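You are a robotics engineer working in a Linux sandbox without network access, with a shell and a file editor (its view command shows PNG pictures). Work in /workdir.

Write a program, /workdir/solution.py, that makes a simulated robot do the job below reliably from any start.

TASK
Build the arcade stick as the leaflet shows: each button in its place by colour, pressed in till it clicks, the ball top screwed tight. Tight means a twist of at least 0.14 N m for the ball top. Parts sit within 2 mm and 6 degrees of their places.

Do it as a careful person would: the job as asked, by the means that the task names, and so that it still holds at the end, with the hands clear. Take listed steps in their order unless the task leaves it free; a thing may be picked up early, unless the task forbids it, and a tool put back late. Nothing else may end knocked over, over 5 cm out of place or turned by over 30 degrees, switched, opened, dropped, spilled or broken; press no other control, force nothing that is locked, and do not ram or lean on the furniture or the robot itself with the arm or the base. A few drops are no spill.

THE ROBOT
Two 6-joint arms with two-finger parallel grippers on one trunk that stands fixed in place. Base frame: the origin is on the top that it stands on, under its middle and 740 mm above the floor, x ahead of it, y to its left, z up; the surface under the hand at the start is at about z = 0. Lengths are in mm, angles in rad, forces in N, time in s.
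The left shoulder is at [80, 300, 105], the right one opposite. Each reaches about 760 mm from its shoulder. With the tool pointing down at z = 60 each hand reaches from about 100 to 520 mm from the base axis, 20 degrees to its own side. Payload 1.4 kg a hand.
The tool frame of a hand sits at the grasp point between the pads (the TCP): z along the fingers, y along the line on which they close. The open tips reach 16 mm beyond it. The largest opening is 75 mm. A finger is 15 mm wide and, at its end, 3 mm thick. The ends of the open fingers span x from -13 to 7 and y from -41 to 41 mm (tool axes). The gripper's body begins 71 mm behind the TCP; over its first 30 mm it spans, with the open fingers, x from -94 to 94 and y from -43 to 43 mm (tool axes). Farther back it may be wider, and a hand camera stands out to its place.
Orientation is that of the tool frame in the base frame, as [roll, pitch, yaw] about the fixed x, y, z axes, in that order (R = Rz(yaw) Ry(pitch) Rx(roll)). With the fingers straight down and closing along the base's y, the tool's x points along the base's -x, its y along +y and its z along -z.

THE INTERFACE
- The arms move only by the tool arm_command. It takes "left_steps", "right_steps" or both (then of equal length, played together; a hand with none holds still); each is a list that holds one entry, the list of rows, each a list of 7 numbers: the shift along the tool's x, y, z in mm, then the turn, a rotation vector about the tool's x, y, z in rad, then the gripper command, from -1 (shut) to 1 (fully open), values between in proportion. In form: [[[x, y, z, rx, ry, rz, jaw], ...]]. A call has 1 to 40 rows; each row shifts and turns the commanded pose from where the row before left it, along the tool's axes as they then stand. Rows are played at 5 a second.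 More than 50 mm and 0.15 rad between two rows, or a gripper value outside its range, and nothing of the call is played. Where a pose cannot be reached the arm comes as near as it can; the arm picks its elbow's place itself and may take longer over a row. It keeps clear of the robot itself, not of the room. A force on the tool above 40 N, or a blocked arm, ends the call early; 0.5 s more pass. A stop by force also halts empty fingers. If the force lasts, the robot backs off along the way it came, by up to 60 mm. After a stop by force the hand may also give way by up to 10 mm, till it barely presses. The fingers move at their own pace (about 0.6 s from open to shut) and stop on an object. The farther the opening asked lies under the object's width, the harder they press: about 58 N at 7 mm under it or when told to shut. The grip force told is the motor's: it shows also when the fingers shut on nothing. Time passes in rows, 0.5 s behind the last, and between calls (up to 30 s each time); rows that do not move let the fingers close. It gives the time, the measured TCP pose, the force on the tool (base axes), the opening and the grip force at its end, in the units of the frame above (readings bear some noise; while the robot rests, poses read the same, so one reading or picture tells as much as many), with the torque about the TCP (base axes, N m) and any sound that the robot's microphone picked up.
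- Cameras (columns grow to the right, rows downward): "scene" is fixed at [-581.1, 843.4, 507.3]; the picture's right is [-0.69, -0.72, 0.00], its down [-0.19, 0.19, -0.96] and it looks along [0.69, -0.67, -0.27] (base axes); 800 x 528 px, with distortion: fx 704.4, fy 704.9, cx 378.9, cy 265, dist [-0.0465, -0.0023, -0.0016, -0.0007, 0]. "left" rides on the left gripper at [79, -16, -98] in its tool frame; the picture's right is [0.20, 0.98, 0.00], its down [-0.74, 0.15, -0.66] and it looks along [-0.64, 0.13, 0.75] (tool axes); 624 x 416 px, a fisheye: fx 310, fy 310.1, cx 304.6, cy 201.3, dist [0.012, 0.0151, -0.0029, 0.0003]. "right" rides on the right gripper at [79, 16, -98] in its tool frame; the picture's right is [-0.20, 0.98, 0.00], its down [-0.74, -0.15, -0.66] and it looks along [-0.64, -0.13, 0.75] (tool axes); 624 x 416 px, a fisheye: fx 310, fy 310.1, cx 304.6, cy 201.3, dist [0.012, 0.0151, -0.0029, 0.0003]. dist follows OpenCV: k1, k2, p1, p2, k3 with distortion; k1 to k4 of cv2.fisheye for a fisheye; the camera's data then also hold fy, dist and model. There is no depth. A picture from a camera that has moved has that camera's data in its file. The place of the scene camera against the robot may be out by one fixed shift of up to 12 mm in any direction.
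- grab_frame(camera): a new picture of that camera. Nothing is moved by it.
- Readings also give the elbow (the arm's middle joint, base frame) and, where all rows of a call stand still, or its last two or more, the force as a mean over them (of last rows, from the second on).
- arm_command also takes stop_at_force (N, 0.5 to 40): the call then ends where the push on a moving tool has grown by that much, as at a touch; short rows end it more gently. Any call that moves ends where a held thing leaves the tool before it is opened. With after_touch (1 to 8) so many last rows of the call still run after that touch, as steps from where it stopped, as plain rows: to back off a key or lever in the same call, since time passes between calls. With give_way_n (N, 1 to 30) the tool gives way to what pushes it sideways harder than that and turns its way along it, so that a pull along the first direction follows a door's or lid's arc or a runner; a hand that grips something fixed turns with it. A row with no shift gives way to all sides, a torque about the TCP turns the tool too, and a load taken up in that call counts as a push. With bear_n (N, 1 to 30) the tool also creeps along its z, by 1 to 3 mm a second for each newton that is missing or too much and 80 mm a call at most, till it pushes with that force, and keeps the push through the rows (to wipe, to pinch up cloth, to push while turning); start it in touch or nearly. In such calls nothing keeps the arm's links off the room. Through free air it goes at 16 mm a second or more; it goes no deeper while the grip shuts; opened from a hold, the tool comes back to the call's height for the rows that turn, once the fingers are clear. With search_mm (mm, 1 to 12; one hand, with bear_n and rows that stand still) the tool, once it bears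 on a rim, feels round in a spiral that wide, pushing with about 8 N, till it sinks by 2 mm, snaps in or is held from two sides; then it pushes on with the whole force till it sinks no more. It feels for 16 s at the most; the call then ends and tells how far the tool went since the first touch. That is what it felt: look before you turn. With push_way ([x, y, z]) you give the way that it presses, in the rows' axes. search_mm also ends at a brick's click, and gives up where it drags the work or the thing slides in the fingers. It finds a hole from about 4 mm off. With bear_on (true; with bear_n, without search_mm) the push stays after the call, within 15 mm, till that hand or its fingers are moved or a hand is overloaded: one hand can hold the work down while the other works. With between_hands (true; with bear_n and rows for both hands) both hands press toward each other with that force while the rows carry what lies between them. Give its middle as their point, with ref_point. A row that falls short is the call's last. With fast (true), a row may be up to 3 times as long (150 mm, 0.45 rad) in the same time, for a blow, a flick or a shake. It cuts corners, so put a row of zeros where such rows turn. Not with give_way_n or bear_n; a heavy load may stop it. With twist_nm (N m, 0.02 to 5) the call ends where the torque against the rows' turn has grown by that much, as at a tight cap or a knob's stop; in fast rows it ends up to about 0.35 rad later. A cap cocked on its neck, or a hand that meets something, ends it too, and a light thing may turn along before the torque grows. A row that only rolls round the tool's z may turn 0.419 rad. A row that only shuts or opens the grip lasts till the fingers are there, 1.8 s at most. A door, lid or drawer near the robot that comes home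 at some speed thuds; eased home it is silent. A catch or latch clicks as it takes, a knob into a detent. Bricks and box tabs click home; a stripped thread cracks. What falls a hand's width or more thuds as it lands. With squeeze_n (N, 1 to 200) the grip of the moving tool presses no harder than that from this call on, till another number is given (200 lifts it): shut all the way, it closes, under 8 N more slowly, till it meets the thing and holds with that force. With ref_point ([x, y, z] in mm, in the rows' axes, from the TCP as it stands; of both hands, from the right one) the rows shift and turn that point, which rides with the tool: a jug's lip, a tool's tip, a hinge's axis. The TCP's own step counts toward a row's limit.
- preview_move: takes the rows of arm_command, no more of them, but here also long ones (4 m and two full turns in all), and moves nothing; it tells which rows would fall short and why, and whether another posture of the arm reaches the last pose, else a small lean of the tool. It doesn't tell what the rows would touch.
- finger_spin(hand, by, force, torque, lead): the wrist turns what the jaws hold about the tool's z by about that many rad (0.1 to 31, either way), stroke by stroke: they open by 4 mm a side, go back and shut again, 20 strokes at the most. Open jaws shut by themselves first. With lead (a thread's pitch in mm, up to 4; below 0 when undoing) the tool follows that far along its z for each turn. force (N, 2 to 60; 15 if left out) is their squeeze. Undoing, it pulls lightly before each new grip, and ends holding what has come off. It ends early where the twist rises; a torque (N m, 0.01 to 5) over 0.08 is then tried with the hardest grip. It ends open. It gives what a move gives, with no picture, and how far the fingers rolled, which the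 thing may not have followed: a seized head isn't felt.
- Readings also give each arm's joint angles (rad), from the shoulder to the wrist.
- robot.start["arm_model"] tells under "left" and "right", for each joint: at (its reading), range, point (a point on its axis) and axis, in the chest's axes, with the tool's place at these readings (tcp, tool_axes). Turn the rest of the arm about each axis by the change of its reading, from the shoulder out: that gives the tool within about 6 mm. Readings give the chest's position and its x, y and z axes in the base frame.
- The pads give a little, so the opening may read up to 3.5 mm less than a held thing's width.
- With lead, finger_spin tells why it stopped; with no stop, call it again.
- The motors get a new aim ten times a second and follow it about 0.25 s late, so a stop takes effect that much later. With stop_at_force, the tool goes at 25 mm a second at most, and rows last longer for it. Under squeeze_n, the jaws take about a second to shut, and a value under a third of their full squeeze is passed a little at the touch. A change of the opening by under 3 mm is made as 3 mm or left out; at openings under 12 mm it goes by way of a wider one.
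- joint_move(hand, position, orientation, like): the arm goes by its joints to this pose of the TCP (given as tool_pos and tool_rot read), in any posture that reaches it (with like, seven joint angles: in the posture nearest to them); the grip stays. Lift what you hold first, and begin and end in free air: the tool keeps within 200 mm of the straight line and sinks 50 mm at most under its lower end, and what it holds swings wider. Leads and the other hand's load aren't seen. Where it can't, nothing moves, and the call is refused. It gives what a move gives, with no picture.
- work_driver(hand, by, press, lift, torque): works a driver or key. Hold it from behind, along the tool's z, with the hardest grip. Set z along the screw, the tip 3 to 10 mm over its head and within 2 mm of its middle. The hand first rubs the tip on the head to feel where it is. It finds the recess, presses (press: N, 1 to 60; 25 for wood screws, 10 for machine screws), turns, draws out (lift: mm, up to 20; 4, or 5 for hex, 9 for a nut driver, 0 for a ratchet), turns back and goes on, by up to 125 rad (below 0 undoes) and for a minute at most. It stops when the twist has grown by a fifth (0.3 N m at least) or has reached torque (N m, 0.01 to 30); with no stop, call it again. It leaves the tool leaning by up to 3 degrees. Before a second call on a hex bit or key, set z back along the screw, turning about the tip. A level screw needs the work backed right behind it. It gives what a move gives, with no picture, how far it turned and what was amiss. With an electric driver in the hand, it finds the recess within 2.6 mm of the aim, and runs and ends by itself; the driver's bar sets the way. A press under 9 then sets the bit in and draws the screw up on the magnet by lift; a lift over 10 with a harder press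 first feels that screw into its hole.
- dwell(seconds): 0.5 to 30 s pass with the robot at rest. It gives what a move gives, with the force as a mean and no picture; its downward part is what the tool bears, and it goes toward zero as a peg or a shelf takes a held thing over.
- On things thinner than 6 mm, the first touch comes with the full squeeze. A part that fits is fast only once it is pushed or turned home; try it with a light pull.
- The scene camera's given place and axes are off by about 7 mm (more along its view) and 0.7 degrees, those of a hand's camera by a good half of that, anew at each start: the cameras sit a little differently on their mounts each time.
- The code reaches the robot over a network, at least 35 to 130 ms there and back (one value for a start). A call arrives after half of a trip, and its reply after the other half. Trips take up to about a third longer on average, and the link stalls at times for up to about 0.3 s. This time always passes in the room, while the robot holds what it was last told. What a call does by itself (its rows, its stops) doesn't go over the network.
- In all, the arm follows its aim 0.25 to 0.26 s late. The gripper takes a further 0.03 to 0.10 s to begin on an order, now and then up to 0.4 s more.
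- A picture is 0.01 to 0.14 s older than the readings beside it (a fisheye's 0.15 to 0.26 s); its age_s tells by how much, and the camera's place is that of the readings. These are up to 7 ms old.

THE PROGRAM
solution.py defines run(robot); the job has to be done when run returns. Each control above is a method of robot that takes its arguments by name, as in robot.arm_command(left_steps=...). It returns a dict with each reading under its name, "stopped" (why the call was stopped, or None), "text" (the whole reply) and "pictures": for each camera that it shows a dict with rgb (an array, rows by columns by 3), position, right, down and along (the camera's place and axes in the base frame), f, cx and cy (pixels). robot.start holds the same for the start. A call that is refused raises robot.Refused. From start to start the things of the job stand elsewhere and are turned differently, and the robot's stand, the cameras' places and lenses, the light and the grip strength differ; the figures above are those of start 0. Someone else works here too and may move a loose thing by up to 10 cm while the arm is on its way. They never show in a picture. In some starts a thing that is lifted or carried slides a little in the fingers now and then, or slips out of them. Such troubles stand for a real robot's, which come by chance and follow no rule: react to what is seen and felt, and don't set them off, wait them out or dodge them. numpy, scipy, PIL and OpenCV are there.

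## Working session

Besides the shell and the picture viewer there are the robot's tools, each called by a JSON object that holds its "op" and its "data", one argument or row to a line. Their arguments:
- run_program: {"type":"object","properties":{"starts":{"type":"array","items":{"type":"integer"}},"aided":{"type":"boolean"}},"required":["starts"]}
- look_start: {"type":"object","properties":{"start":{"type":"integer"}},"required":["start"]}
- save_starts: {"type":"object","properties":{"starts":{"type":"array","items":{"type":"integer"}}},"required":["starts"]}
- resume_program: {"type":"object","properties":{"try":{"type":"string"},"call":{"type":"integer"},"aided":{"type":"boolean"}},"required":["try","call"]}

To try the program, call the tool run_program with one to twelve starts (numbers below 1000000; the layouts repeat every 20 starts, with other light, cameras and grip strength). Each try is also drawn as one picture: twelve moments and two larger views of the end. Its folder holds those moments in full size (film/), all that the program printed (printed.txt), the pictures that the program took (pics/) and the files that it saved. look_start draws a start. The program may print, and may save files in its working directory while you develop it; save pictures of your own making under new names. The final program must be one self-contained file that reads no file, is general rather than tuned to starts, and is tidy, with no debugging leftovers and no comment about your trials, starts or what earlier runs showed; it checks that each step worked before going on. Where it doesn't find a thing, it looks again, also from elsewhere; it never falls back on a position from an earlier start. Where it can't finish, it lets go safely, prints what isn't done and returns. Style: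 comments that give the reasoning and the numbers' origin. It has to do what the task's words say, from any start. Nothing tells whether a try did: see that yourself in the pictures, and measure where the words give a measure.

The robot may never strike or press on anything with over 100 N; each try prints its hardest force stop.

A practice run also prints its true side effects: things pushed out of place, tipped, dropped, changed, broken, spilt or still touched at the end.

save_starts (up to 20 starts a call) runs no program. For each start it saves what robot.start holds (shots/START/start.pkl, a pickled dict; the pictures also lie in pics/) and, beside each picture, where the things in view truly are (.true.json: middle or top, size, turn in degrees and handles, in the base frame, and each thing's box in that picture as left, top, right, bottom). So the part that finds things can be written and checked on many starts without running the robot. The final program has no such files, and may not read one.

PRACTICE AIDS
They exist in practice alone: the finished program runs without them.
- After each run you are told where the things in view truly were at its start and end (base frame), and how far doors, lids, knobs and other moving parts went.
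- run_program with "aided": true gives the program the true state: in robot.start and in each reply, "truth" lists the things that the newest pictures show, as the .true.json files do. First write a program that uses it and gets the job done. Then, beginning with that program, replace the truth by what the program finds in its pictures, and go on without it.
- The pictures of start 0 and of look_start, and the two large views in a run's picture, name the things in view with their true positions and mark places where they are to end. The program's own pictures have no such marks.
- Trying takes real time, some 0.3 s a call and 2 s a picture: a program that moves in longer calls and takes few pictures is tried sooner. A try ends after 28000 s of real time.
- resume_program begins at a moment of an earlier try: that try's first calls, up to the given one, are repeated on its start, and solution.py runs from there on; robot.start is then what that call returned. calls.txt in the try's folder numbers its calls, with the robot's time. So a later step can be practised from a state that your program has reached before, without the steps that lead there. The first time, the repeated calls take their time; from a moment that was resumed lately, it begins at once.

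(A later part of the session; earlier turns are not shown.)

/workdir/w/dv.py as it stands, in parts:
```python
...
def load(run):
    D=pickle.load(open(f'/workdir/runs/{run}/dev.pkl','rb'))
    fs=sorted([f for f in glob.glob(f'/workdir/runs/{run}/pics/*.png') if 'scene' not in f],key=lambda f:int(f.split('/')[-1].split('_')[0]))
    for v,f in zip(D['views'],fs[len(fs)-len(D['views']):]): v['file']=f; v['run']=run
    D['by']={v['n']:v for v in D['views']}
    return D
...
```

{"op": "run_program", "data": {
  "starts": [200,201,202,203,204,205,206,207,208,209,210,211]
}}

```text
start 200: the program ran to its end; ended at 842 s after 506 calls; force stops 0; side effects: none; picture: runs/027_start200/film.png
truly, at the start (base frame, mm): shaft sleeve middle [196.0, 156.0, 6.0], turned 91.0 degrees; dust washer middle [245.0, 206.0, 12.0], turned -90.0 degrees; teal button middle [497.0, 108.0, 19.0], turned -38.0 degrees; yellow button middle [379.0, -302.0, 20.0], turned 8.0 degrees; red button middle [320.0, 256.0, 20.0], turned 73.0 degrees; purple button middle [305.0, -204.0, 20.0], turned -90.0 degrees; red button middle [451.0, -229.0, 20.0], turned -147.0 degrees; purple button middle [488.0, 242.0, 20.0], turned 60.0 degrees; yellow button middle [240.0, -348.0, 18.0], turned -6.0 degrees; teal button middle [403.0, 187.0, 20.0], turned 64.0 degrees; small white button middle [388.0, 244.0, 20.0], turned -18.0 degrees; small white button middle [547.0, -372.0, 16.0], turned -42.0 degrees; ball top middle [370.0, -204.0, 21.0], turned -90.0 degrees; microfibre cloth middle [335.0, 462.0, 15.0], its own corners [[419.0, 430.0, 9.0], [357.0, 485.0, 1.0], [215.0, 510.0, 1.0], [357.0, 359.0, 1.0]], 26% lying open; arcade stick case middle [350.0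, -14.0, 48.0], turned -90.0 degrees; arcade kit mat middle [350.0, -14.0, 7.0], turned -90.0 degrees
truly, at the end (base frame, mm): shaft sleeve middle [346.0, 74.0, 69.0], turned -121.0 degrees; dust washer middle [346.0, 74.0, 57.0], turned -114.0 degrees; teal button middle [319.0, -121.0, 48.0], turned -113.0 degrees; yellow button middle [367.0, -47.0, 48.0], turned 53.0 degrees; red button middle [367.0, -84.0, 48.0], turned 43.0 degrees; purple button middle [360.0, -121.0, 48.0], turned -75.0 degrees; red button middle [313.0, -10.0, 48.0], turned -117.0 degrees; purple button middle [326.0, -47.0, 48.0], turned 0.0 degrees; yellow button middle [326.0, -84.0, 48.0], turned 98.0 degrees; teal button middle [354.0, -10.0, 48.0], turned 34.0 degrees; small white button middle [416.0, 8.0, 48.0], turned -47.0 degrees; small white button middle [416.0, -30.0, 48.0], turned 1.0 degrees; ball top middle [346.0, 74.0, 99.0], turned -60.0 degrees; microfibre cloth middle [335.0, 462.0, 15.0], its own corners [[419.0, 430.0, 9.0], [357.0, 485.0, 1.0], [215.0, 510.0, 1.0], [357.0, 359.0, 1.0]], 26% lying open; arcade stick case middle [350.0, -14.0, 48.0], turned -90.0 degrees; arcade kit mat middle [350.0, -14.0, 7.0], turned -90.0 degrees
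The arcade stick is built.

start 201: the program ran to its end; ended at 968 s after 555 calls; force stops 0; side effects: none; picture: runs/027_start201/film.png
truly, at the start (base frame, mm): shaft sleeve middle [386.0, 276.0, 17.0], turned -178.0 degrees; dust washer middle [245.0, 206.0, 12.0], turned -90.0 degrees; teal button middle [430.0, 176.0, 20.0], turned -90.0 degrees; yellow button middle [390.0, -298.0, 20.0], turned 45.0 degrees; red button middle [276.0, 310.0, 19.0], turned 74.0 degrees; purple button middle [305.0, -204.0, 20.0], turned -90.0 degrees; red button middle [483.0, -193.0, 20.0], turned -102.0 degrees; purple button middle [484.0, 312.0, 19.0], turned -74.0 degrees; yellow button middle [289.0, -273.0, 20.0], turned -135.0 degrees; teal button middle [363.0, 185.0, 20.0], turned 14.0 degrees; small white button middle [403.0, 240.0, 20.0], turned -20.0 degrees; small white button middle [530.0, -286.0, 16.0], turned 120.0 degrees; ball top middle [370.0, -204.0, 21.0], turned -90.0 degrees; microfibre cloth middle [335.0, 462.0, 15.0], its own corners [[419.0, 430.0, 9.0], [357.0, 485.0, 1.0], [215.0, 510.0, 1.0], [357.0, 359.0, 1.0]], 26% lying open; arcade stick case middle [350.0, -14.0, 48.0], turned -90.0 degrees; arcade kit mat middle [350.0, -14.0, 7.0], turned -90.0 degrees
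truly, at the end (base frame, mm): shaft sleeve middle [346.0, 74.0, 69.0], turned 142.0 degrees; dust washer middle [346.0, 74.0, 57.0], turned -106.0 degrees; teal button middle [319.0, -121.0, 48.0], turned -136.0 degrees; yellow button middle [367.0, -47.0, 48.0], turned 91.0 degrees; red button middle [367.0, -84.0, 48.0], turned 4.0 degrees; purple button middle [360.0, -121.0, 48.0], turned -75.0 degrees; red button middle [313.0, -10.0, 48.0], turned -103.0 degrees; purple button middle [326.0, -47.0, 48.0], turned -60.0 degrees; yellow button middle [326.0, -84.0, 48.0], turned -90.0 degrees; teal button middle [354.0, -10.0, 48.0], turned -16.0 degrees; small white button middle [416.0, 8.0, 48.0], turned -35.0 degrees; small white button middle [416.0, -30.0, 48.0], turned 151.0 degrees; ball top middle [347.0, 74.0, 99.0], turned -60.0 degrees; microfibre cloth middle [335.0, 462.0, 15.0], its own corners [[419.0, 430.0, 9.0], [357.0, 485.0, 1.0], [215.0, 510.0, 1.0], [357.0, 359.0, 1.0]], 26% lying open; arcade stick case middle [350.0, -14.0, 48.0], turned -90.0 degrees
red button: the left arm stopped: stopped in row 7 (left hand): the held thing left the tool; the commanded pose is now the measured one; trying again
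red button: held as it is, it cannot be brought to its place; trying again
red button: the left arm stopped: stopped in row 4 (left hand): the held thing left the tool; the commanded pose is now the measured one; trying again
The arcade stick is built.

start 202: the program ran to its end; ended at 1011 s after 592 calls; force stops 1, the hardest at 40 N; side effects: none; picture: runs/027_start202/film.png
truly, at the start (base frame, mm): shaft sleeve middle [390.0, 286.0, 17.0], turned -42.0 degrees; dust washer middle [245.0, 206.0, 12.0], turned -90.0 degrees; teal button middle [476.0, 186.0, 20.0], turned 40.0 degrees; yellow button middle [357.0, -311.0, 20.0], turned -76.0 degrees; red button middle [304.0, 314.0, 18.0], turned 28.0 degrees; purple button middle [313.0, -204.0, 20.0], turned -94.0 degrees; red button middle [428.0, -222.0, 20.0], turned -112.0 degrees; purple button middle [486.0, 274.0, 20.0], turned -99.0 degrees; yellow button middle [228.0, -301.0, 20.0], turned -146.0 degrees; teal button middle [345.0, 187.0, 20.0], turned 47.0 degrees; small white button middle [370.0, 241.0, 20.0], turned -90.0 degrees; small white button middle [447.0, -292.0, 20.0], turned 114.0 degrees; ball top middle [370.0, -204.0, 21.0], turned -90.0 degrees; microfibre cloth middle [335.0, 462.0, 15.0], its own corners [[419.0, 430.0, 9.0], [357.0, 485.0, 1.0], [215.0, 510.0, 1.0], [357.0, 359.0, 1.0]], 26% lying open; arcade stick case middle [350.0, -14.0, 48.0], turned -90.0 degrees; arcade kit mat middle [350.0, -14.0, 7.0], turned -90.0 degrees
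truly, at the end (base frame, mm): shaft sleeve middle [346.0, 74.0, 69.0], turned -76.0 degrees; dust washer middle [347.0, 74.0, 57.0], turned -84.0 degrees; teal button middle [354.0, -10.0, 48.0], turned 11.0 degrees; yellow button middle [367.0, -47.0, 48.0], turned -31.0 degrees; red button middle [367.0, -84.0, 48.0], turned -90.0 degrees; purple button middle [360.0, -121.0, 48.0], turned -79.0 degrees; red button middle [313.0, -10.0, 48.0], turned -82.0 degrees; purple button middle [326.0, -47.0, 48.0], turned -143.0 degrees; yellow button middle [326.0, -84.0, 48.0], turned -74.0 degrees; teal button middle [319.0, -121.0, 48.0], turned 3.0 degrees; small white button middle [416.0, 8.0, 48.0], turned -120.0 degrees; small white button middle [416.0, -30.0, 48.0], turned 145.0 degrees; ball top middle [346.0, 74.0, 99.0], turned -75.0 degrees; microfibre cloth middle [335.0, 462.0, 15.0], its own corners [[419.0, 430.0, 9.0], [357.0, 485.0, 1.0], [215.0, 510.0, 1.0], [357.0, 359.0, 1.0]], 26% lying open; arcade stick case middle [350.0, -14.0, 48.0], turned -90.0 degrees
dust washer: the left arm stopped: stopped in row 7 (left hand): the held thing left the tool; the commanded pose is now the measured one; trying again
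dust washer: the left arm stopped: stopped in row 1 (left hand): the force on the tool passed its limit at 40 N (the readings are from after the stop); the commanded pose is now the measured one; trying again
dust washer: the jaws stand at 0 mm; trying again
The arcade stick is built.

start 203: the program ran to its end; ended at 857 s after 495 calls; force stops 0; side effects: none; picture: runs/027_start203/film.png
truly, at the start (base frame, mm): shaft sleeve middle [268.0, 123.0, 17.0], turned -63.0 degrees; dust washer middle [195.0, 156.0, 12.0], turned -90.0 degrees; teal button middle [415.0, 122.0, 20.0], turned 44.0 degrees; yellow button middle [320.0, -319.0, 20.0], turned -90.0 degrees; red button middle [257.0, 273.0, 16.0], turned -3.0 degrees; purple button middle [152.0, -222.0, 18.0], turned -131.0 degrees; red button middle [385.0, -254.0, 20.0], turned -90.0 degrees; purple button middle [427.0, 189.0, 20.0], turned -28.0 degrees; yellow button middle [226.0, -331.0, 20.0], turned -57.0 degrees; teal button middle [315.0, 126.0, 20.0], turned -90.0 degrees; small white button middle [329.0, 210.0, 20.0], turned -23.0 degrees; small white button middle [396.0, -327.0, 20.0], turned 16.0 degrees; ball top middle [320.0, -254.0, 21.0], turned -90.0 degrees; microfibre cloth middle [285.0, 412.0, 15.0], its own corners [[369.0, 380.0, 9.0], [307.0, 435.0, 1.0], [165.0, 460.0, 1.0], [307.0, 309.0, 1.0]], 26% lying open; arcade stick case middle [300.0, -64.0, 48.0], turned -90.0 degrees; arcade stick leaflet middle [562.0, -69.0, 133.0], turned -90.0 degrees
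truly, at the end (base frame, mm): shaft sleeve middle [297.0, 24.0, 69.0], turned -94.0 degrees; dust washer middle [297.0, 23.0, 57.0], turned -106.0 degrees; teal button middle [304.0, -60.0, 48.0], turned 14.0 degrees; yellow button middle [276.0, -134.0, 48.0], turned -60.0 degrees; red button middle [317.0, -134.0, 48.0], turned -109.0 degrees; purple button middle [276.0, -97.0, 48.0], turned 1.0 degrees; red button middle [263.0, -60.0, 48.0], turned -61.0 degrees; purple button middle [310.0, -171.0, 48.0], turned -73.0 degrees; yellow button middle [317.0, -97.0, 48.0], turned 3.0 degrees; teal button middle [269.0, -171.0, 48.0], turned -119.0 degrees; small white button middle [366.0, -80.0, 48.0], turned -38.0 degrees; small white button middle [367.0, -42.0, 48.0], turned 61.0 degrees; ball top middle [297.0, 24.0, 99.0], turned 15.0 degrees; microfibre cloth middle [285.0, 412.0, 15.0], its own corners [[369.0, 380.0, 9.0], [307.0, 435.0, 1.0], [165.0, 460.0, 1.0], [307.0, 309.0, 1.0]], 26% lying open; arcade stick case middle [300.0, -64.0, 48.0], turned -90.0 degrees; arcade kit mat middle [300.0, -64.0, 7.0], turned -90.0 degrees
The arcade stick is built.

start 204: the program ran to its end; ended at 812 s after 496 calls; force stops 0; side effects: none; picture: runs/027_start204/film.png
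truly, at the start (base frame, mm): shaft sleeve middle [416.0, 415.0, 13.0], turned -123.0 degrees; dust washer middle [195.0, 306.0, 12.0], turned -90.0 degrees; teal button middle [437.0, 256.0, 20.0], turned 62.0 degrees; yellow button middle [321.0, -302.0, 16.0], turned 136.0 degrees; red button middle [248.0, 321.0, 20.0], turned -4.0 degrees; purple button middle [255.0, -104.0, 20.0], turned -90.0 degrees; red button middle [385.0, -104.0, 20.0], turned -90.0 degrees; purple button middle [432.0, 330.0, 20.0], turned 153.0 degrees; yellow button middle [185.0, -145.0, 20.0], turned 50.0 degrees; teal button middle [315.0, 276.0, 20.0], turned -90.0 degrees; small white button middle [332.0, 324.0, 20.0], turned 178.0 degrees; small white button middle [414.0, -291.0, 16.0], turned -141.0 degrees; ball top middle [320.0, -104.0, 21.0], turned -90.0 degrees; arcade stick case middle [300.0, 86.0, 48.0], turned -90.0 degrees; arcade stick leaflet middle [581.0, 117.0, 133.0], turned -91.0 degrees; arcade kit mat middle [300.0, 86.0, 7.0], turned -90.0 degrees
truly, at the end (base frame, mm): shaft sleeve middle [297.0, 174.0, 69.0], turned -173.0 degrees; dust washer middle [297.0, 174.0, 57.0], turned -165.0 degrees; teal button middle [269.0, -21.0, 48.0], turned 0.0 degrees; yellow button middle [276.0, 16.0, 48.0], turned -164.0 degrees; red button middle [263.0, 90.0, 48.0], turned -78.0 degrees; purple button middle [276.0, 53.0, 48.0], turned -75.0 degrees; red button middle [317.0, 16.0, 48.0], turned -60.0 degrees; purple button middle [310.0, -21.0, 48.0], turned 79.0 degrees; yellow button middle [317.0, 53.0, 48.0], turned 80.0 degrees; teal button middle [304.0, 90.0, 48.0], turned -135.0 degrees; small white button middle [366.0, 108.0, 48.0], turned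 103.0 degrees; small white button middle [366.0, 70.0, 48.0], turned -97.0 degrees; ball top middle [296.0, 174.0, 99.0], turned -59.0 degrees; microfibre cloth middle [285.0, 562.0, 15.0], its own corners [[369.0, 530.0, 9.0], [307.0, 585.0, 1.0], [165.0, 610.0, 1.0], [307.0, 459.0, 1.0]], 26% lying open; arcade stick case middle [300.0, 86.0, 48.0], turned -90.0 degrees; arcade kit mat middle [300.0, 86.0, 7.0], turned -90.0 degrees
The arcade stick is built.

start 205: the program ran to its end; ended at 855 s after 515 calls; force stops 0; side effects: none; picture: runs/027_start205/film.png
truly, at the start (base frame, mm): shaft sleeve middle [232.0, 248.0, 17.0], turned 60.0 degrees; dust washer middle [245.0, 306.0, 12.0], turned -90.0 degrees; teal button middle [430.0, 276.0, 20.0], turned -90.0 degrees; yellow button middle [401.0, -232.0, 20.0], turned 174.0 degrees; red button middle [335.0, 354.0, 20.0], turned -63.0 degrees; purple button middle [305.0, -104.0, 20.0], turned -90.0 degrees; red button middle [435.0, -104.0, 20.0], turned -90.0 degrees; purple button middle [483.0, 367.0, 20.0], turned 64.0 degrees; yellow button middle [277.0, -201.0, 20.0], turned 87.0 degrees; teal button middle [350.0, 287.0, 20.0], turned -30.0 degrees; small white button middle [405.0, 387.0, 20.0], turned -95.0 degrees; small white button middle [523.0, -219.0, 16.0], turned 6.0 degrees; ball top middle [370.0, -104.0, 21.0], turned -90.0 degrees; arcade stick case middle [350.0, 86.0, 48.0], turned -90.0 degrees; arcade stick leaflet middle [624.0, 179.0, 133.0], turned -89.0 degrees; arcade kit mat middle [350.0, 86.0, 7.0], turned -90.0 degrees
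truly, at the end (base frame, mm): shaft sleeve middle [346.0, 174.0, 69.0], turned 110.0 degrees; dust washer middle [346.0, 174.0, 57.0], turned -121.0 degrees; teal button middle [354.0, 90.0, 48.0], turned -106.0 degrees; yellow button middle [367.0, 53.0, 48.0], turned -156.0 degrees; red button middle [313.0, 90.0, 48.0], turned -124.0 degrees; purple button middle [360.0, -21.0, 48.0], turned -75.0 degrees; red button middle [367.0, 16.0, 48.0], turned -60.0 degrees; purple button middle [326.0, 53.0, 48.0], turned -11.0 degrees; yellow button middle [326.0, 16.0, 48.0], turned 103.0 degrees; teal button middle [319.0, -21.0, 48.0], turned -78.0 degrees; small white button middle [416.0, 108.0, 48.0], turned -140.0 degrees; small white button middle [416.0, 70.0, 48.0], turned 37.0 degrees; ball top middle [346.0, 174.0, 99.0], turned 0.0 degrees; microfibre cloth middle [335.0, 562.0, 15.0], its own corners [[419.0, 530.0, 9.0], [357.0, 585.0, 1.0], [215.0, 610.0, 1.0], [357.0, 459.0, 1.0]], 26% lying open; arcade stick case middle [350.0, 86.0, 48.0], turned -90.0 degrees; arcade stick leaflet middle [624.0, 179.0, 133.0], turned -89.0 degrees
shaft sleeve: the left arm stopped: stopped in row 4 (left hand): the held thing left the tool; the commanded pose is now the measured one; trying again
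The arcade stick is built.

start 206: the program ran to its end; ended at 898 s after 533 calls; force stops 0; side effects: none; picture: runs/027_start206/film.png
truly, at the start (base frame, mm): shaft sleeve middle [201.0, 356.0, 13.0], turned 73.0 degrees; dust washer middle [245.0, 306.0, 12.0], turned -90.0 degrees; teal button middle [496.0, 186.0, 19.0], turned -150.0 degrees; yellow button middle [392.0, -219.0, 20.0], turned 171.0 degrees; red button middle [305.0, 341.0, 20.0], turned -90.0 degrees; purple button middle [305.0, -104.0, 20.0], turned -90.0 degrees; red button middle [435.0, -104.0, 20.0], turned -90.0 degrees; purple button middle [435.0, 341.0, 20.0], turned -90.0 degrees; yellow button middle [283.0, -216.0, 20.0], turned 78.0 degrees; teal button middle [365.0, 276.0, 20.0], turned -90.0 degrees; small white button middle [370.0, 341.0, 20.0], turned -90.0 degrees; small white button middle [557.0, -193.0, 16.0], turned 12.0 degrees; ball top middle [370.0, -104.0, 21.0], turned -90.0 degrees; arcade stick case middle [350.0, 86.0, 48.0], turned -90.0 degrees; arcade kit mat middle [350.0, 86.0, 7.0], turned -90.0 degrees; microfibre cloth middle [335.0, 562.0, 15.0], its own corners [[419.0, 530.0, 9.0], [357.0, 585.0, 1.0], [215.0, 610.0, 1.0], [357.0, 459.0, 1.0]], 26% lying open
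truly, at the end (base frame, mm): shaft sleeve middle [347.0, 174.0, 69.0], turned -21.0 degrees; dust washer middle [347.0, 174.0, 57.0], turned -105.0 degrees; teal button middle [319.0, -21.0, 48.0], turned 175.0 degrees; yellow button middle [367.0, 53.0, 48.0], turned -159.0 degrees; red button middle [367.0, 16.0, 48.0], turned -150.0 degrees; purple button middle [326.0, 53.0, 48.0], turned -75.0 degrees; red button middle [313.0, 90.0, 48.0], turned -46.0 degrees; purple button middle [360.0, -21.0, 48.0], turned -134.0 degrees; yellow button middle [326.0, 16.0, 48.0], turned 107.0 degrees; teal button middle [354.0, 90.0, 48.0], turned -105.0 degrees; small white button middle [416.0, 70.0, 48.0], turned -135.0 degrees; small white button middle [416.0, 108.0, 48.0], turned 44.0 degrees; ball top middle [346.0, 174.0, 99.0], turned -45.0 degrees; microfibre cloth middle [335.0, 562.0, 15.0], its own corners [[419.0, 530.0, 9.0], [357.0, 585.0, 1.0], [215.0, 610.0, 1.0], [357.0, 459.0, 1.0]], 26% lying open; arcade stick case middle [350.0, 86.0, 48.0], turned -90.0 degrees; arcade kit mat middle [350.0, 86.0, 7.0], turned -90.0 degrees
white button: it is not seen in its place; trying again
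The arcade stick is built.

start 207: the program ran to its end; ended at 819 s after 498 calls; force stops 0; side effects: none; picture: runs/027_start207/film.png
truly, at the start (base frame, mm): shaft sleeve middle [484.0, 289.0, 17.0], turned 137.0 degrees; dust washer middle [245.0, 206.0, 12.0], turned -90.0 degrees; teal button middle [430.0, 176.0, 20.0], turned -90.0 degrees; yellow button middle [382.0, -289.0, 20.0], turned -76.0 degrees; red button middle [259.0, 274.0, 20.0], turned 136.0 degrees; purple button middle [305.0, -204.0, 20.0], turned -90.0 degrees; red button middle [474.0, -215.0, 20.0], turned -12.0 degrees; purple button middle [435.0, 241.0, 20.0], turned -90.0 degrees; yellow button middle [268.0, -345.0, 18.0], turned 109.0 degrees; teal button middle [365.0, 176.0, 20.0], turned -90.0 degrees; small white button middle [370.0, 241.0, 20.0], turned -90.0 degrees; small white button middle [472.0, -288.0, 20.0], turned 15.0 degrees; ball top middle [370.0, -204.0, 21.0], turned -90.0 degrees; microfibre cloth middle [335.0, 462.0, 15.0], its own corners [[419.0, 430.0, 9.0], [357.0, 485.0, 1.0], [215.0, 510.0, 1.0], [357.0, 359.0, 1.0]], 26% lying open; arcade stick case middle [350.0, -14.0, 48.0], turned -90.0 degrees; arcade kit mat middle [350.0, -14.0, 7.0], turned -90.0 degrees
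truly, at the end (base frame, mm): shaft sleeve middle [346.0, 74.0, 69.0], turned 95.0 degrees; dust washer middle [346.0, 74.0, 57.0], turned -106.0 degrees; teal button middle [319.0, -121.0, 48.0], turned -135.0 degrees; yellow button middle [367.0, -47.0, 48.0], turned -31.0 degrees; red button middle [313.0, -10.0, 48.0], turned 91.0 degrees; purple button middle [326.0, -47.0, 48.0], turned -60.0 degrees; red button middle [367.0, -84.0, 48.0], turned -11.0 degrees; purple button middle [360.0, -121.0, 48.0], turned -135.0 degrees; yellow button middle [326.0, -84.0, 48.0], turned -145.0 degrees; teal button middle [354.0, -10.0, 48.0], turned -120.0 degrees; small white button middle [416.0, 8.0, 48.0], turned -120.0 degrees; small white button middle [416.0, -30.0, 48.0], turned 45.0 degrees; ball top middle [346.0, 74.0, 99.0], turned -60.0 degrees; microfibre cloth middle [335.0, 462.0, 15.0], its own corners [[419.0, 430.0, 9.0], [357.0, 485.0, 1.0], [215.0, 510.0, 1.0], [357.0, 359.0, 1.0]], 26% lying open; arcade stick case middle [350.0, -14.0, 48.0], turned -90.0 degrees
The arcade stick is built.

start 208: the program ran to its end; ended at 826 s after 496 calls; force stops 0; side effects: none; picture: runs/027_start208/film.png
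truly, at the start (base frame, mm): shaft sleeve middle [194.0, 220.0, 6.0], turned -93.0 degrees; dust washer middle [245.0, 306.0, 12.0], turned -90.0 degrees; teal button middle [430.0, 276.0, 20.0], turned -90.0 degrees; yellow button middle [370.0, -169.0, 20.0], turned -90.0 degrees; red button middle [264.0, 359.0, 20.0], turned 115.0 degrees; purple button middle [204.0, -59.0, 19.0], turned -87.0 degrees; red button middle [435.0, -104.0, 20.0], turned -90.0 degrees; purple button middle [427.0, 384.0, 20.0], turned 84.0 degrees; yellow button middle [282.0, -214.0, 20.0], turned -45.0 degrees; teal button middle [365.0, 276.0, 20.0], turned -90.0 degrees; small white button middle [370.0, 341.0, 20.0], turned -90.0 degrees; small white button middle [435.0, -169.0, 20.0], turned -90.0 degrees; ball top middle [332.0, -110.0, 21.0], turned 149.0 degrees; arcade stick case middle [350.0, 86.0, 48.0], turned -90.0 degrees; arcade kit mat middle [350.0, 86.0, 7.0], turned -90.0 degrees; arcade stick leaflet middle [612.0, 108.0, 133.0], turned -89.0 degrees
truly, at the end (base frame, mm): shaft sleeve middle [347.0, 174.0, 69.0], turned 14.0 degrees; dust washer middle [348.0, 174.0, 57.0], turned -114.0 degrees; teal button middle [319.0, -21.0, 48.0], turned -135.0 degrees; yellow button middle [326.0, 16.0, 48.0], turned -60.0 degrees; red button middle [367.0, 16.0, 48.0], turned 41.0 degrees; purple button middle [360.0, -21.0, 48.0], turned -56.0 degrees; red button middle [313.0, 90.0, 48.0], turned -45.0 degrees; purple button middle [326.0, 53.0, 48.0], turned 23.0 degrees; yellow button middle [367.0, 53.0, 48.0], turned -15.0 degrees; teal button middle [354.0, 90.0, 48.0], turned -105.0 degrees; small white button middle [416.0, 108.0, 48.0], turned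 -120.0 degrees; small white button middle [416.0, 70.0, 48.0], turned -60.0 degrees; ball top middle [347.0, 174.0, 99.0], turned 119.0 degrees; microfibre cloth middle [335.0, 562.0, 15.0], its own corners [[419.0, 530.0, 9.0], [357.0, 585.0, 1.0], [215.0, 610.0, 1.0], [357.0, 459.0, 1.0]], 26% lying open; arcade stick case middle [350.0, 86.0, 48.0], turned -90.0 degrees; arcade kit mat middle [350.0, 86.0, 7.0], turned -90.0 degrees
The arcade stick is built.

start 209: the program ran to its end; ended at 823 s after 504 calls; force stops 0; side effects: none; picture: runs/027_start209/film.png
truly, at the start (base frame, mm): shaft sleeve middle [390.0, 291.0, 17.0], turned 90.0 degrees; dust washer middle [245.0, 206.0, 12.0], turned -90.0 degrees; teal button middle [430.0, 176.0, 20.0], turned -90.0 degrees; yellow button middle [405.0, -343.0, 18.0], turned 119.0 degrees; red button middle [313.0, 261.0, 20.0], turned 172.0 degrees; purple button middle [305.0, -204.0, 20.0], turned -90.0 degrees; red button middle [435.0, -204.0, 20.0], turned -90.0 degrees; purple button middle [500.0, 231.0, 18.0], turned -137.0 degrees; yellow button middle [314.0, -379.0, 16.0], turned 162.0 degrees; teal button middle [365.0, 176.0, 20.0], turned -90.0 degrees; small white button middle [370.0, 241.0, 20.0], turned -90.0 degrees; small white button middle [432.0, -286.0, 20.0], turned 127.0 degrees; ball top middle [370.0, -204.0, 21.0], turned -90.0 degrees; microfibre cloth middle [335.0, 462.0, 15.0], its own corners [[419.0, 430.0, 9.0], [357.0, 485.0, 1.0], [215.0, 510.0, 1.0], [357.0, 359.0, 1.0]], 26% lying open; arcade stick case middle [350.0, -14.0, 48.0], turned -90.0 degrees; arcade kit mat middle [350.0, -14.0, 7.0], turned -90.0 degrees
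truly, at the end (base frame, mm): shaft sleeve middle [346.0, 74.0, 69.0], turned 50.0 degrees; dust washer middle [346.0, 74.0, 57.0], turned -77.0 degrees; teal button middle [319.0, -121.0, 48.0], turned -135.0 degrees; yellow button middle [326.0, -84.0, 48.0], turned -136.0 degrees; red button middle [313.0, -10.0, 48.0], turned 141.0 degrees; purple button middle [326.0, -47.0, 48.0], turned -60.0 degrees; red button middle [367.0, -84.0, 48.0], turned -75.0 degrees; purple button middle [360.0, -121.0, 48.0], turned 161.0 degrees; yellow button middle [367.0, -47.0, 48.0], turned -137.0 degrees; teal button middle [354.0, -10.0, 48.0], turned -119.0 degrees; small white button middle [416.0, 8.0, 48.0], turned -120.0 degrees; small white button middle [416.0, -30.0, 48.0], turned -176.0 degrees; ball top middle [346.0, 74.0, 99.0], turned -45.0 degrees; microfibre cloth middle [335.0, 462.0, 15.0], its own corners [[419.0, 430.0, 9.0], [357.0, 485.0, 1.0], [215.0, 510.0, 1.0], [357.0, 359.0, 1.0]], 26% lying open; arcade stick case middle [350.0, -14.0, 48.0], turned -90.0 degrees; arcade kit mat middle [350.0, -14.0, 7.0], turned -90.0 degrees
The arcade stick is built.

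start 210: the program ran to its end; ended at 900 s after 514 calls; force stops 0; side effects: none; picture: runs/027_start210/film.png
truly, at the start (base frame, mm): shaft sleeve middle [196.0, 152.0, 6.0], turned 86.0 degrees; dust washer middle [245.0, 206.0, 12.0], turned -90.0 degrees; teal button middle [465.0, 166.0, 20.0], turned 50.0 degrees; yellow button middle [373.0, -312.0, 20.0], turned -143.0 degrees; red button middle [283.0, 290.0, 20.0], turned 87.0 degrees; purple button middle [305.0, -204.0, 20.0], turned -90.0 degrees; red button middle [496.0, -233.0, 19.0], turned 144.0 degrees; purple button middle [504.0, 247.0, 18.0], turned -21.0 degrees; yellow button middle [241.0, -320.0, 20.0], turned -107.0 degrees; teal button middle [385.0, 175.0, 20.0], turned 84.0 degrees; small white button middle [385.0, 266.0, 20.0], turned 168.0 degrees; small white button middle [456.0, -364.0, 13.0], turned -85.0 degrees; ball top middle [370.0, -204.0, 21.0], turned -90.0 degrees; microfibre cloth middle [335.0, 462.0, 15.0], its own corners [[419.0, 430.0, 9.0], [357.0, 485.0, 1.0], [215.0, 510.0, 1.0], [357.0, 359.0, 1.0]], 26% lying open; arcade stick case middle [350.0, -14.0, 48.0], turned -90.0 degrees; arcade kit mat middle [350.0, -14.0, 7.0], turned -90.0 degrees
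truly, at the end (base frame, mm): shaft sleeve middle [347.0, 74.0, 69.0], turned 118.0 degrees; dust washer middle [347.0, 74.0, 57.0], turned -92.0 degrees; teal button middle [319.0, -121.0, 48.0], turned 21.0 degrees; yellow button middle [326.0, -84.0, 48.0], turned -106.0 degrees; red button middle [313.0, -10.0, 48.0], turned 42.0 degrees; purple button middle [326.0, -47.0, 48.0], turned -60.0 degrees; red button middle [367.0, -84.0, 48.0], turned 176.0 degrees; purple button middle [360.0, -121.0, 48.0], turned -94.0 degrees; yellow button middle [367.0, -47.0, 48.0], turned -46.0 degrees; teal button middle [354.0, -10.0, 48.0], turned 54.0 degrees; small white button middle [416.0, 8.0, 48.0], turned 123.0 degrees; small white button middle [416.0, -30.0, 48.0], turned 117.0 degrees; ball top middle [346.0, 74.0, 99.0], turned -60.0 degrees; microfibre cloth middle [335.0, 462.0, 15.0], its own corners [[419.0, 430.0, 9.0], [357.0, 485.0, 1.0], [215.0, 510.0, 1.0], [357.0, 359.0, 1.0]], 26% lying open; arcade stick case middle [350.0, -14.0, 48.0], turned -90.0 degrees
The arcade stick is built.

start 211: the program ran to its end; ended at 841 s after 499 calls; force stops 0; side effects: none; picture: runs/027_start211/film.png
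truly, at the start (base frame, mm): shaft sleeve middle [232.0, 206.0, 17.0], turned 40.0 degrees; dust washer middle [245.0, 256.0, 12.0], turned -90.0 degrees; teal button middle [459.0, 223.0, 20.0], turned -84.0 degrees; yellow button middle [426.0, -318.0, 16.0], turned 25.0 degrees; red button middle [257.0, 308.0, 20.0], turned -8.0 degrees; purple button middle [305.0, -154.0, 20.0], turned -90.0 degrees; red button middle [471.0, -164.0, 20.0], turned -162.0 degrees; purple button middle [441.0, 309.0, 20.0], turned 13.0 degrees; yellow button middle [258.0, -248.0, 20.0], turned 70.0 degrees; teal button middle [365.0, 226.0, 20.0], turned -90.0 degrees; small white button middle [370.0, 291.0, 20.0], turned -90.0 degrees; small white button middle [454.0, -259.0, 20.0], turned -60.0 degrees; ball top middle [414.0, -163.0, 21.0], turned 129.0 degrees; microfibre cloth middle [335.0, 512.0, 15.0], its own corners [[419.0, 480.0, 9.0], [357.0, 535.0, 1.0], [215.0, 560.0, 1.0], [357.0, 409.0, 1.0]], 26% lying open; arcade stick case middle [350.0, 36.0, 48.0], turned -90.0 degrees; arcade kit mat middle [350.0, 36.0, 7.0], turned -90.0 degrees
truly, at the end (base frame, mm): shaft sleeve middle [346.0, 124.0, 69.0], turned 51.0 degrees; dust washer middle [346.0, 124.0, 57.0], turned -100.0 degrees; teal button middle [319.0, -71.0, 48.0], turned 139.0 degrees; yellow button middle [367.0, 3.0, 48.0], turned 74.0 degrees; red button middle [367.0, -34.0, 48.0], turned -83.0 degrees; purple button middle [326.0, 3.0, 48.0], turned -60.0 degrees; red button middle [313.0, 40.0, 48.0], turned -103.0 degrees; purple button middle [360.0, -71.0, 48.0], turned -32.0 degrees; yellow button middle [326.0, -34.0, 48.0], turned 101.0 degrees; teal button middle [354.0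, 40.0, 48.0], turned -120.0 degrees; small white button middle [416.0, 58.0, 48.0], turned -119.0 degrees; small white button middle [416.0, 20.0, 48.0], turned -15.0 degrees; ball top middle [346.0, 124.0, 99.0], turned 173.0 degrees; microfibre cloth middle [335.0, 512.0, 15.0], its own corners [[419.0, 480.0, 9.0], [357.0, 535.0, 1.0], [215.0, 560.0, 1.0], [357.0, 409.0, 1.0]], 26% lying open; arcade stick case middle [350.0, 36.0, 48.0], turned -90.0 degrees; arcade kit mat middle [350.0, 36.0, 7.0], turned -90.0 degrees
teal button: the left arm stopped: stopped in row 4 (left hand): the held thing left the tool; the commanded pose is now the measured one; trying again
The arcade stick is built.
```

View /workdir/runs/027_start202/film.png

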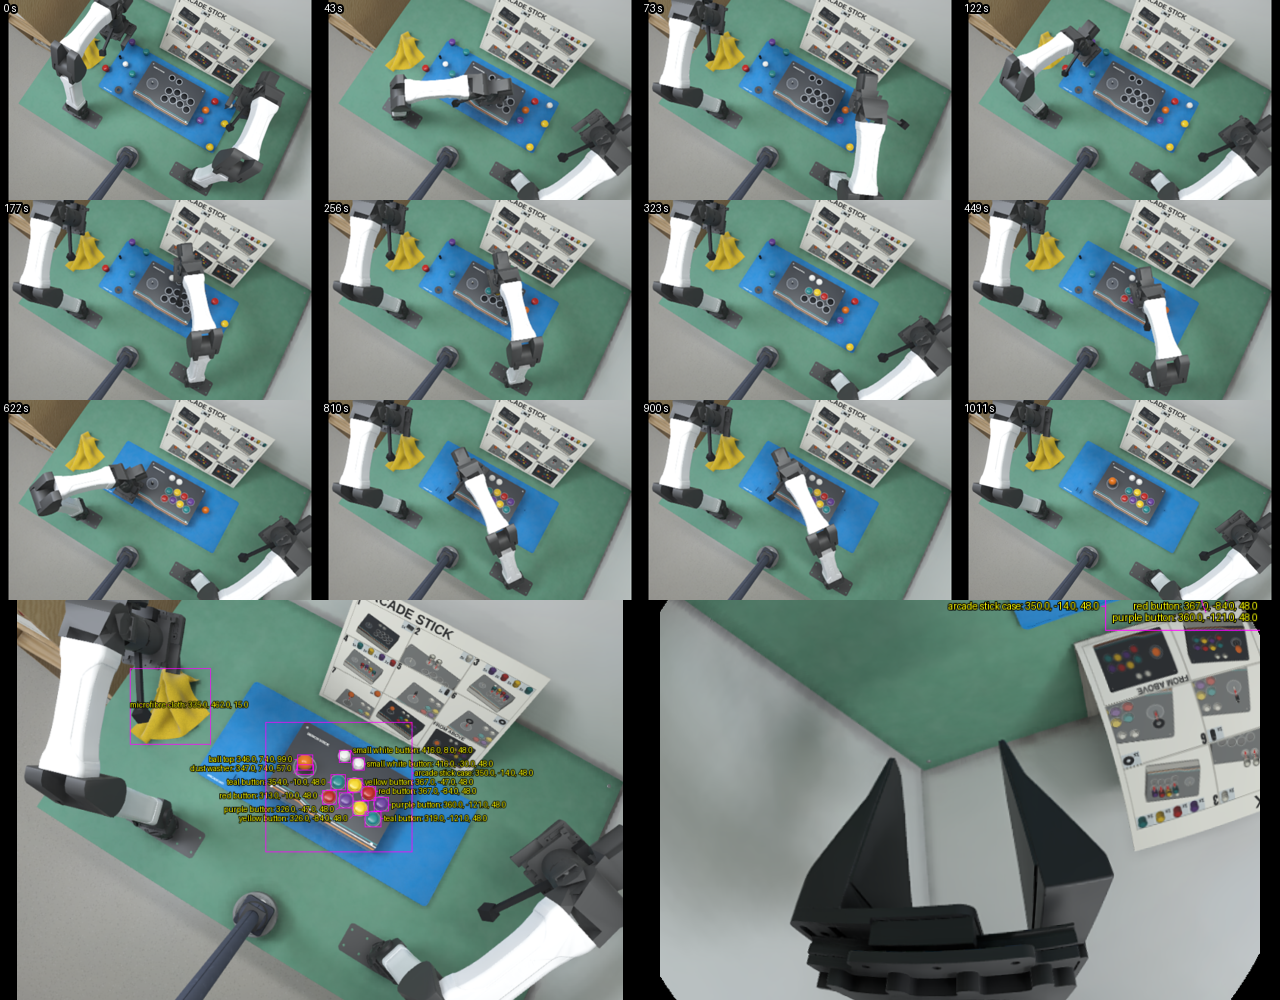

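```bash
cd /workdir; ls runs/027_start202 runs/027_start202/pics | head -12; ls runs/027_start202/pics | wc -l; grep -v "grab_frame$\|arm_command$" runs/027_start202/calls.txt | cut -c1-200 | head; cat runs/027_start202/pics/$(ls runs/027_start202/pics | grep json | tail -1)
```

```text
runs/027_start202:
calls.txt
film
film.png
pics
printed.txt
solution.py

runs/027_start202/pics:
000_left.json
000_left.png
000_right.json
370
{"position": [338.8, -46.7, 166.0], "right": [-0.976, 0.1929, 0.1003], "down": [0.1779, 0.4425, 0.879], "along": [0.1251, 0.8758, -0.4662], "f": 310.0, "cx": 304.6, "cy": 201.3, "fy": 310.1, "dist": [0.012, 0.0151, -0.0029, 0.0003], "model": "fisheye", "age_s": 0.228}
```

```bash
cd /workdir/w; cat > up.py <<'E'
"""up.py RUN FROMCALL TOCALL [scale] : the program's own pictures of an unaided try"""
import sys,glob,cv2,numpy as np,json
run,a,b=sys.argv[1],int(sys.argv[2]),int(sys.argv[3]); s=float(sys.argv[4]) if len(sys.argv)>4 else .5
calls=[l.split() for l in open(f'/workdir/runs/{run}/calls.txt') if 'grab_frame' in l]
fs=sorted([f for f in glob.glob(f'/workdir/runs/{run}/pics/*.png') if 'scene' not in f],key=lambda f:int(f.split('/')[-1].split('_')[0]))
fs=fs[len(fs)-len(calls):]; ims=[]
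for c,f in zip(calls,fs):
    if a<=int(c[0])<=b:
        im=cv2.resize(cv2.imread(f),None,fx=s,fy=s,interpolation=cv2.INTER_AREA); cv2.putText(im,f'{c[0]} {c[1]}s',(3,14),0,.5,(0,0,255),2); ims.append(im)
n=int(1300/(624*s))
while len(ims)%n: ims.append(0*ims[0])
cv2.imwrite('o.png',np.vstack([np.hstack(ims[i:i+n]) for i in range(0,len(ims),n)]))
E
awk '$2>545 && $2<740 {printf "%s:%s%s ", $1,$2,substr($4,1,1)}' ../runs/027_start202/calls.txt; python3 up.py 027_start202 340 400 0.4
```

```text
349:546.4a 350:547.5a 351:548.7a 352:551.1a 353:555.0a 354:555.1g 355:556.8a 356:556.9g 357:558.8a 358:558.9g 359:560.6a 360:560.7g 361:562.4a 362:562.5g 363:564.4a 364:564.5g 365:569.5a 366:569.7g 367:573.5a 368:573.7g 369:580.4a 370:580.5g 371:586.8a 372:586.9g 373:589.2a 374:589.3g 375:590.2a 376:591.5a 377:593.8a 378:595.4a 379:598.9a 380:602.7a 381:602.8g 382:604.5a 383:604.6g 384:606.5a 385:606.6g 386:608.4a 387:608.5g 388:610.2a 389:610.4g 390:612.3a 391:612.4g 392:617.4a 393:617.5g 394:621.8a 395:621.9g 396:631.4a 397:632.2a 398:632.3g 399:635.1a 400:635.2g 401:637.5a 402:637.6g 403:641.5a 404:642.7a 405:644.3a 406:650.9a 407:654.8a 408:654.9g 409:656.6a 410:656.7g 411:658.5a 412:658.6g 413:660.5a 414:660.6g 415:662.3a 416:662.4g 417:664.3a 418:664.5g 419:669.5a 420:669.6g 421:674.2a 422:674.3g 423:680.8a 424:681.0g 425:683.3a 426:683.4g 427:685.5a 428:687.1a 429:687.2g 430:690.8a 431:690.9g 432:693.1a 433:693.2g 434:695.4a 435:695.5g 436:697.5a 437:698.5a 438:699.7a 439:701.4a 440:710.0a 441:711.8a 442:713.0a 443:714.1a 444:714.2g 445:715.4a 446:716.6a 447:723.1a 448:723.2g 449:728.0a 450:732.2a 451:732.3g 452:734.8a 453:734.9g 454:736.9a 455:737.0g 456:738.6a 
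```

View /workdir/w/o.png

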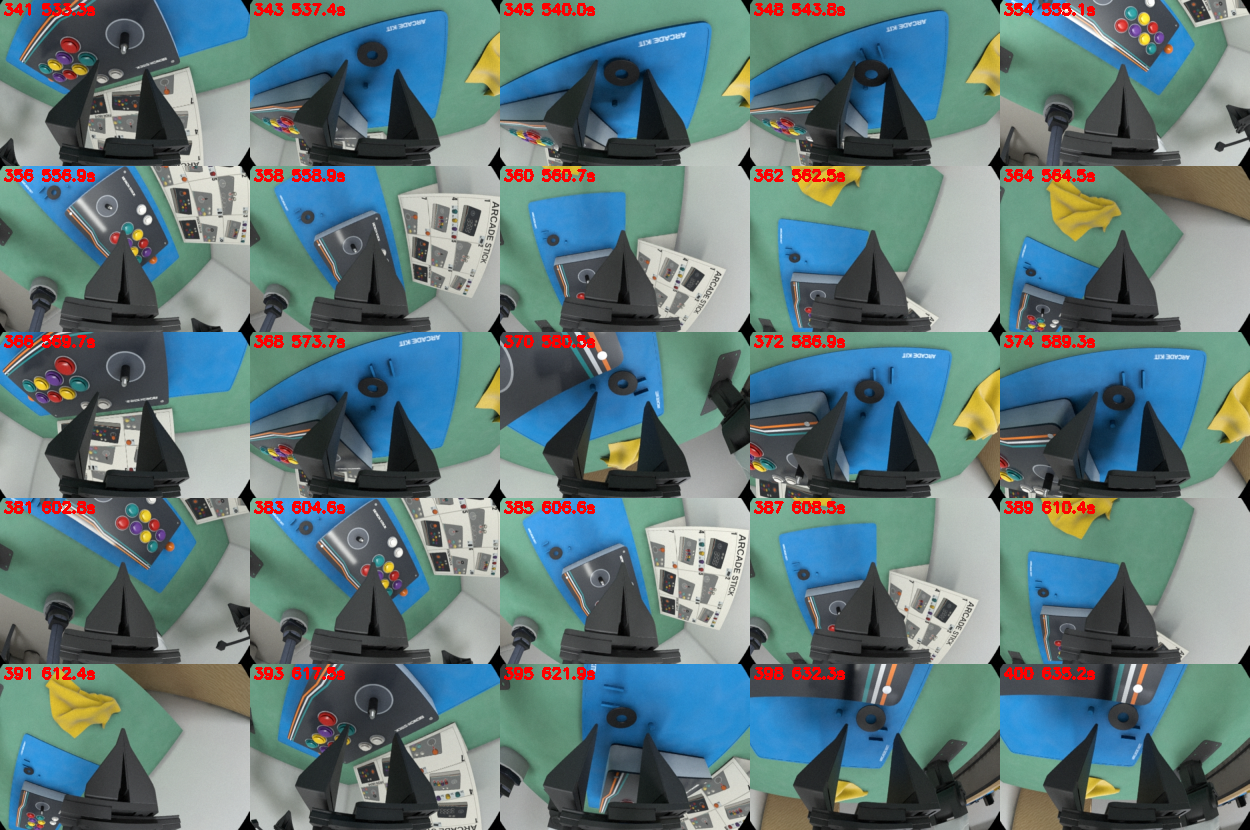

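```bash
cd /workdir/w; python3 - <<'E'
import subprocess,cv2,numpy as np
ims=[]
for n in (372,374,395,402,426,435):
    subprocess.run(['python3','up.py','027_start202',str(n),str(n),'2']); im=cv2.imread('o.png')[100:520,400:820]; cv2.putText(im,str(n),(3,20),0,.7,(0,0,255),2); ims.append(im)
cv2.imwrite('o.png',np.vstack([np.hstack(ims[:3]),np.hstack(ims[3:])]))
E
cat devhook.py; cat drop.py dall.py shaft.py
```

```text
# ---- development only
import pickle as _pk, time as _tm, builtins as _bi, traceback as _tb
np.set_printoptions(precision=2,suppress=True,linewidth=200)
_LOGF=open('dev.txt','w'); _T0=_tm.time(); _N=[0]; _VIEWS=[]
def log(*a):
    _bi.print(f'[{_N[0]} {_tm.time()-_T0:.0f}s]',*a,file=_LOGF,flush=True)
class Spy:
    def __init__(s,r): s.r=r; s.start=r.start; s.Refused=r.Refused; s.truth=r.start.get('truth'); s.pic=None; s.calls=[]; s.loud=False; s.tag='prep'
    def __getattr__(s,n):
        def f(**k):
            r=getattr(s.r,n)(**k); _N[0]+=1
            if r.get('truth'): s.truth=r['truth']
            if n=='grab_frame': s.pic=r['pictures'][k['camera']]
            else:
                s.calls.append((_N[0],n,k,{a:b for a,b in r.items() if a not in('pictures','truth')}))
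                extra=[l for l in r['text'].split('\n') if not l.startswith(('left_','right_','time','chest','head','left joints','right joints','stops so far'))]
                h='left' if 'left_steps' in k or k.get('hand')=='left' else 'right'
                if extra or r.get('stopped') or s.loud: log('   >',n,{a:b for a,b in k.items() if 'steps' not in a},r.get(h+'_tool_pos'),'F',r.get(h+'_wrist_force'),'M',r.get(h+'_moment'),'w',r.get(h+'_gripper_width'),r.get(h+'_grasp_force'),extra,r.get('stopped') or '')
            return r
        return f
_look=Arm.look
def _look2(self,*a,**k):
    v=_look(self,*a,**k); v.n=_N[0]
    _VIEWS.append(dict(n=_N[0],h=self.name,pic={a:b for a,b in self.robot.pic.items() if a!='rgb'},tool=v.tool,mount=self.mount,opening=v.opening,truth=self.robot.truth,motors=self.aim.copy(),errors=self.errors.copy(),where=[f.name for f in _tb.extract_stack()[-5:-1]],tag=getattr(self.robot,'tag',None)))
    return v
Arm.look=_look2
def dev_save(robot,**k): _pk.dump(dict(views=_VIEWS,calls=robot.calls,start={a:b for a,b in robot.start.items() if a!='pictures'},**k),open('dev.pkl','wb'))
# dev: drop each listed kind once while it is carried
import random as _rnd
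_DROP=set()
_trav=Hand.travel
def _trav2(s,T):
    if 'insert' in [f.name for f in _tb.extract_stack()] and s.robot.tag in _DROP:
        _DROP.discard(s.robot.tag); r=_rnd.Random(str(s.reply['time'])+str(s.aim))
        path=s.spaced(s.route(s.lifted(T))); k=r.randint(2,min(len(path)-1,30))
        cm=[s.aim+s.lead,*np.clip(np.array(path[:k+1])+s.lead,*s.limits.T)]; P=[s.chain(q)[0] for q in cm]
        rows=[[*map(float,step_between(a,b)),-1 if i<k-1 else .4] for i,(a,b) in enumerate(zip(P,P[1:]))]
        s.reply=s.robot.arm_command(**{f"{s.name}_steps":[rows]}); s.aim=cm[-1]-s.lead; s.jaw=52; s.parked=False
        log('DROPPED at',_r(s.tool[:3,3],0)); raise Trouble('dropped on purpose')
    return _trav(s,T)
Hand.travel=_trav2
_pp=Job.prepare
def _pp2(s):
    _pp(s); r=_rnd.Random(str(s.case.pose))
    for k in r.sample(range(10),6)+[10,11,12]: _DROP.add((STEPS[k].kind.name,STEPS[k].hole))
Job.prepare=_pp2
_ev=[]
class _Skip(Exception): pass
def print(t):
    log('PRINT',t); _ev.append(t)
    if sum('none is to be seen' in e for e in _ev)>1: raise _Skip()
_do1=Job.do
def _do2(s,step):
    _ev.clear()
    try: _do1(s,step)
    except (_Skip,Trouble): _bi.print('FAILED',step.kind.name,step.hole,_N[0]); log('FAILED'); _ev.clear(); s.finish(step)
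Job.do=_do2
STEPS[:]=STEPS[10:]
```

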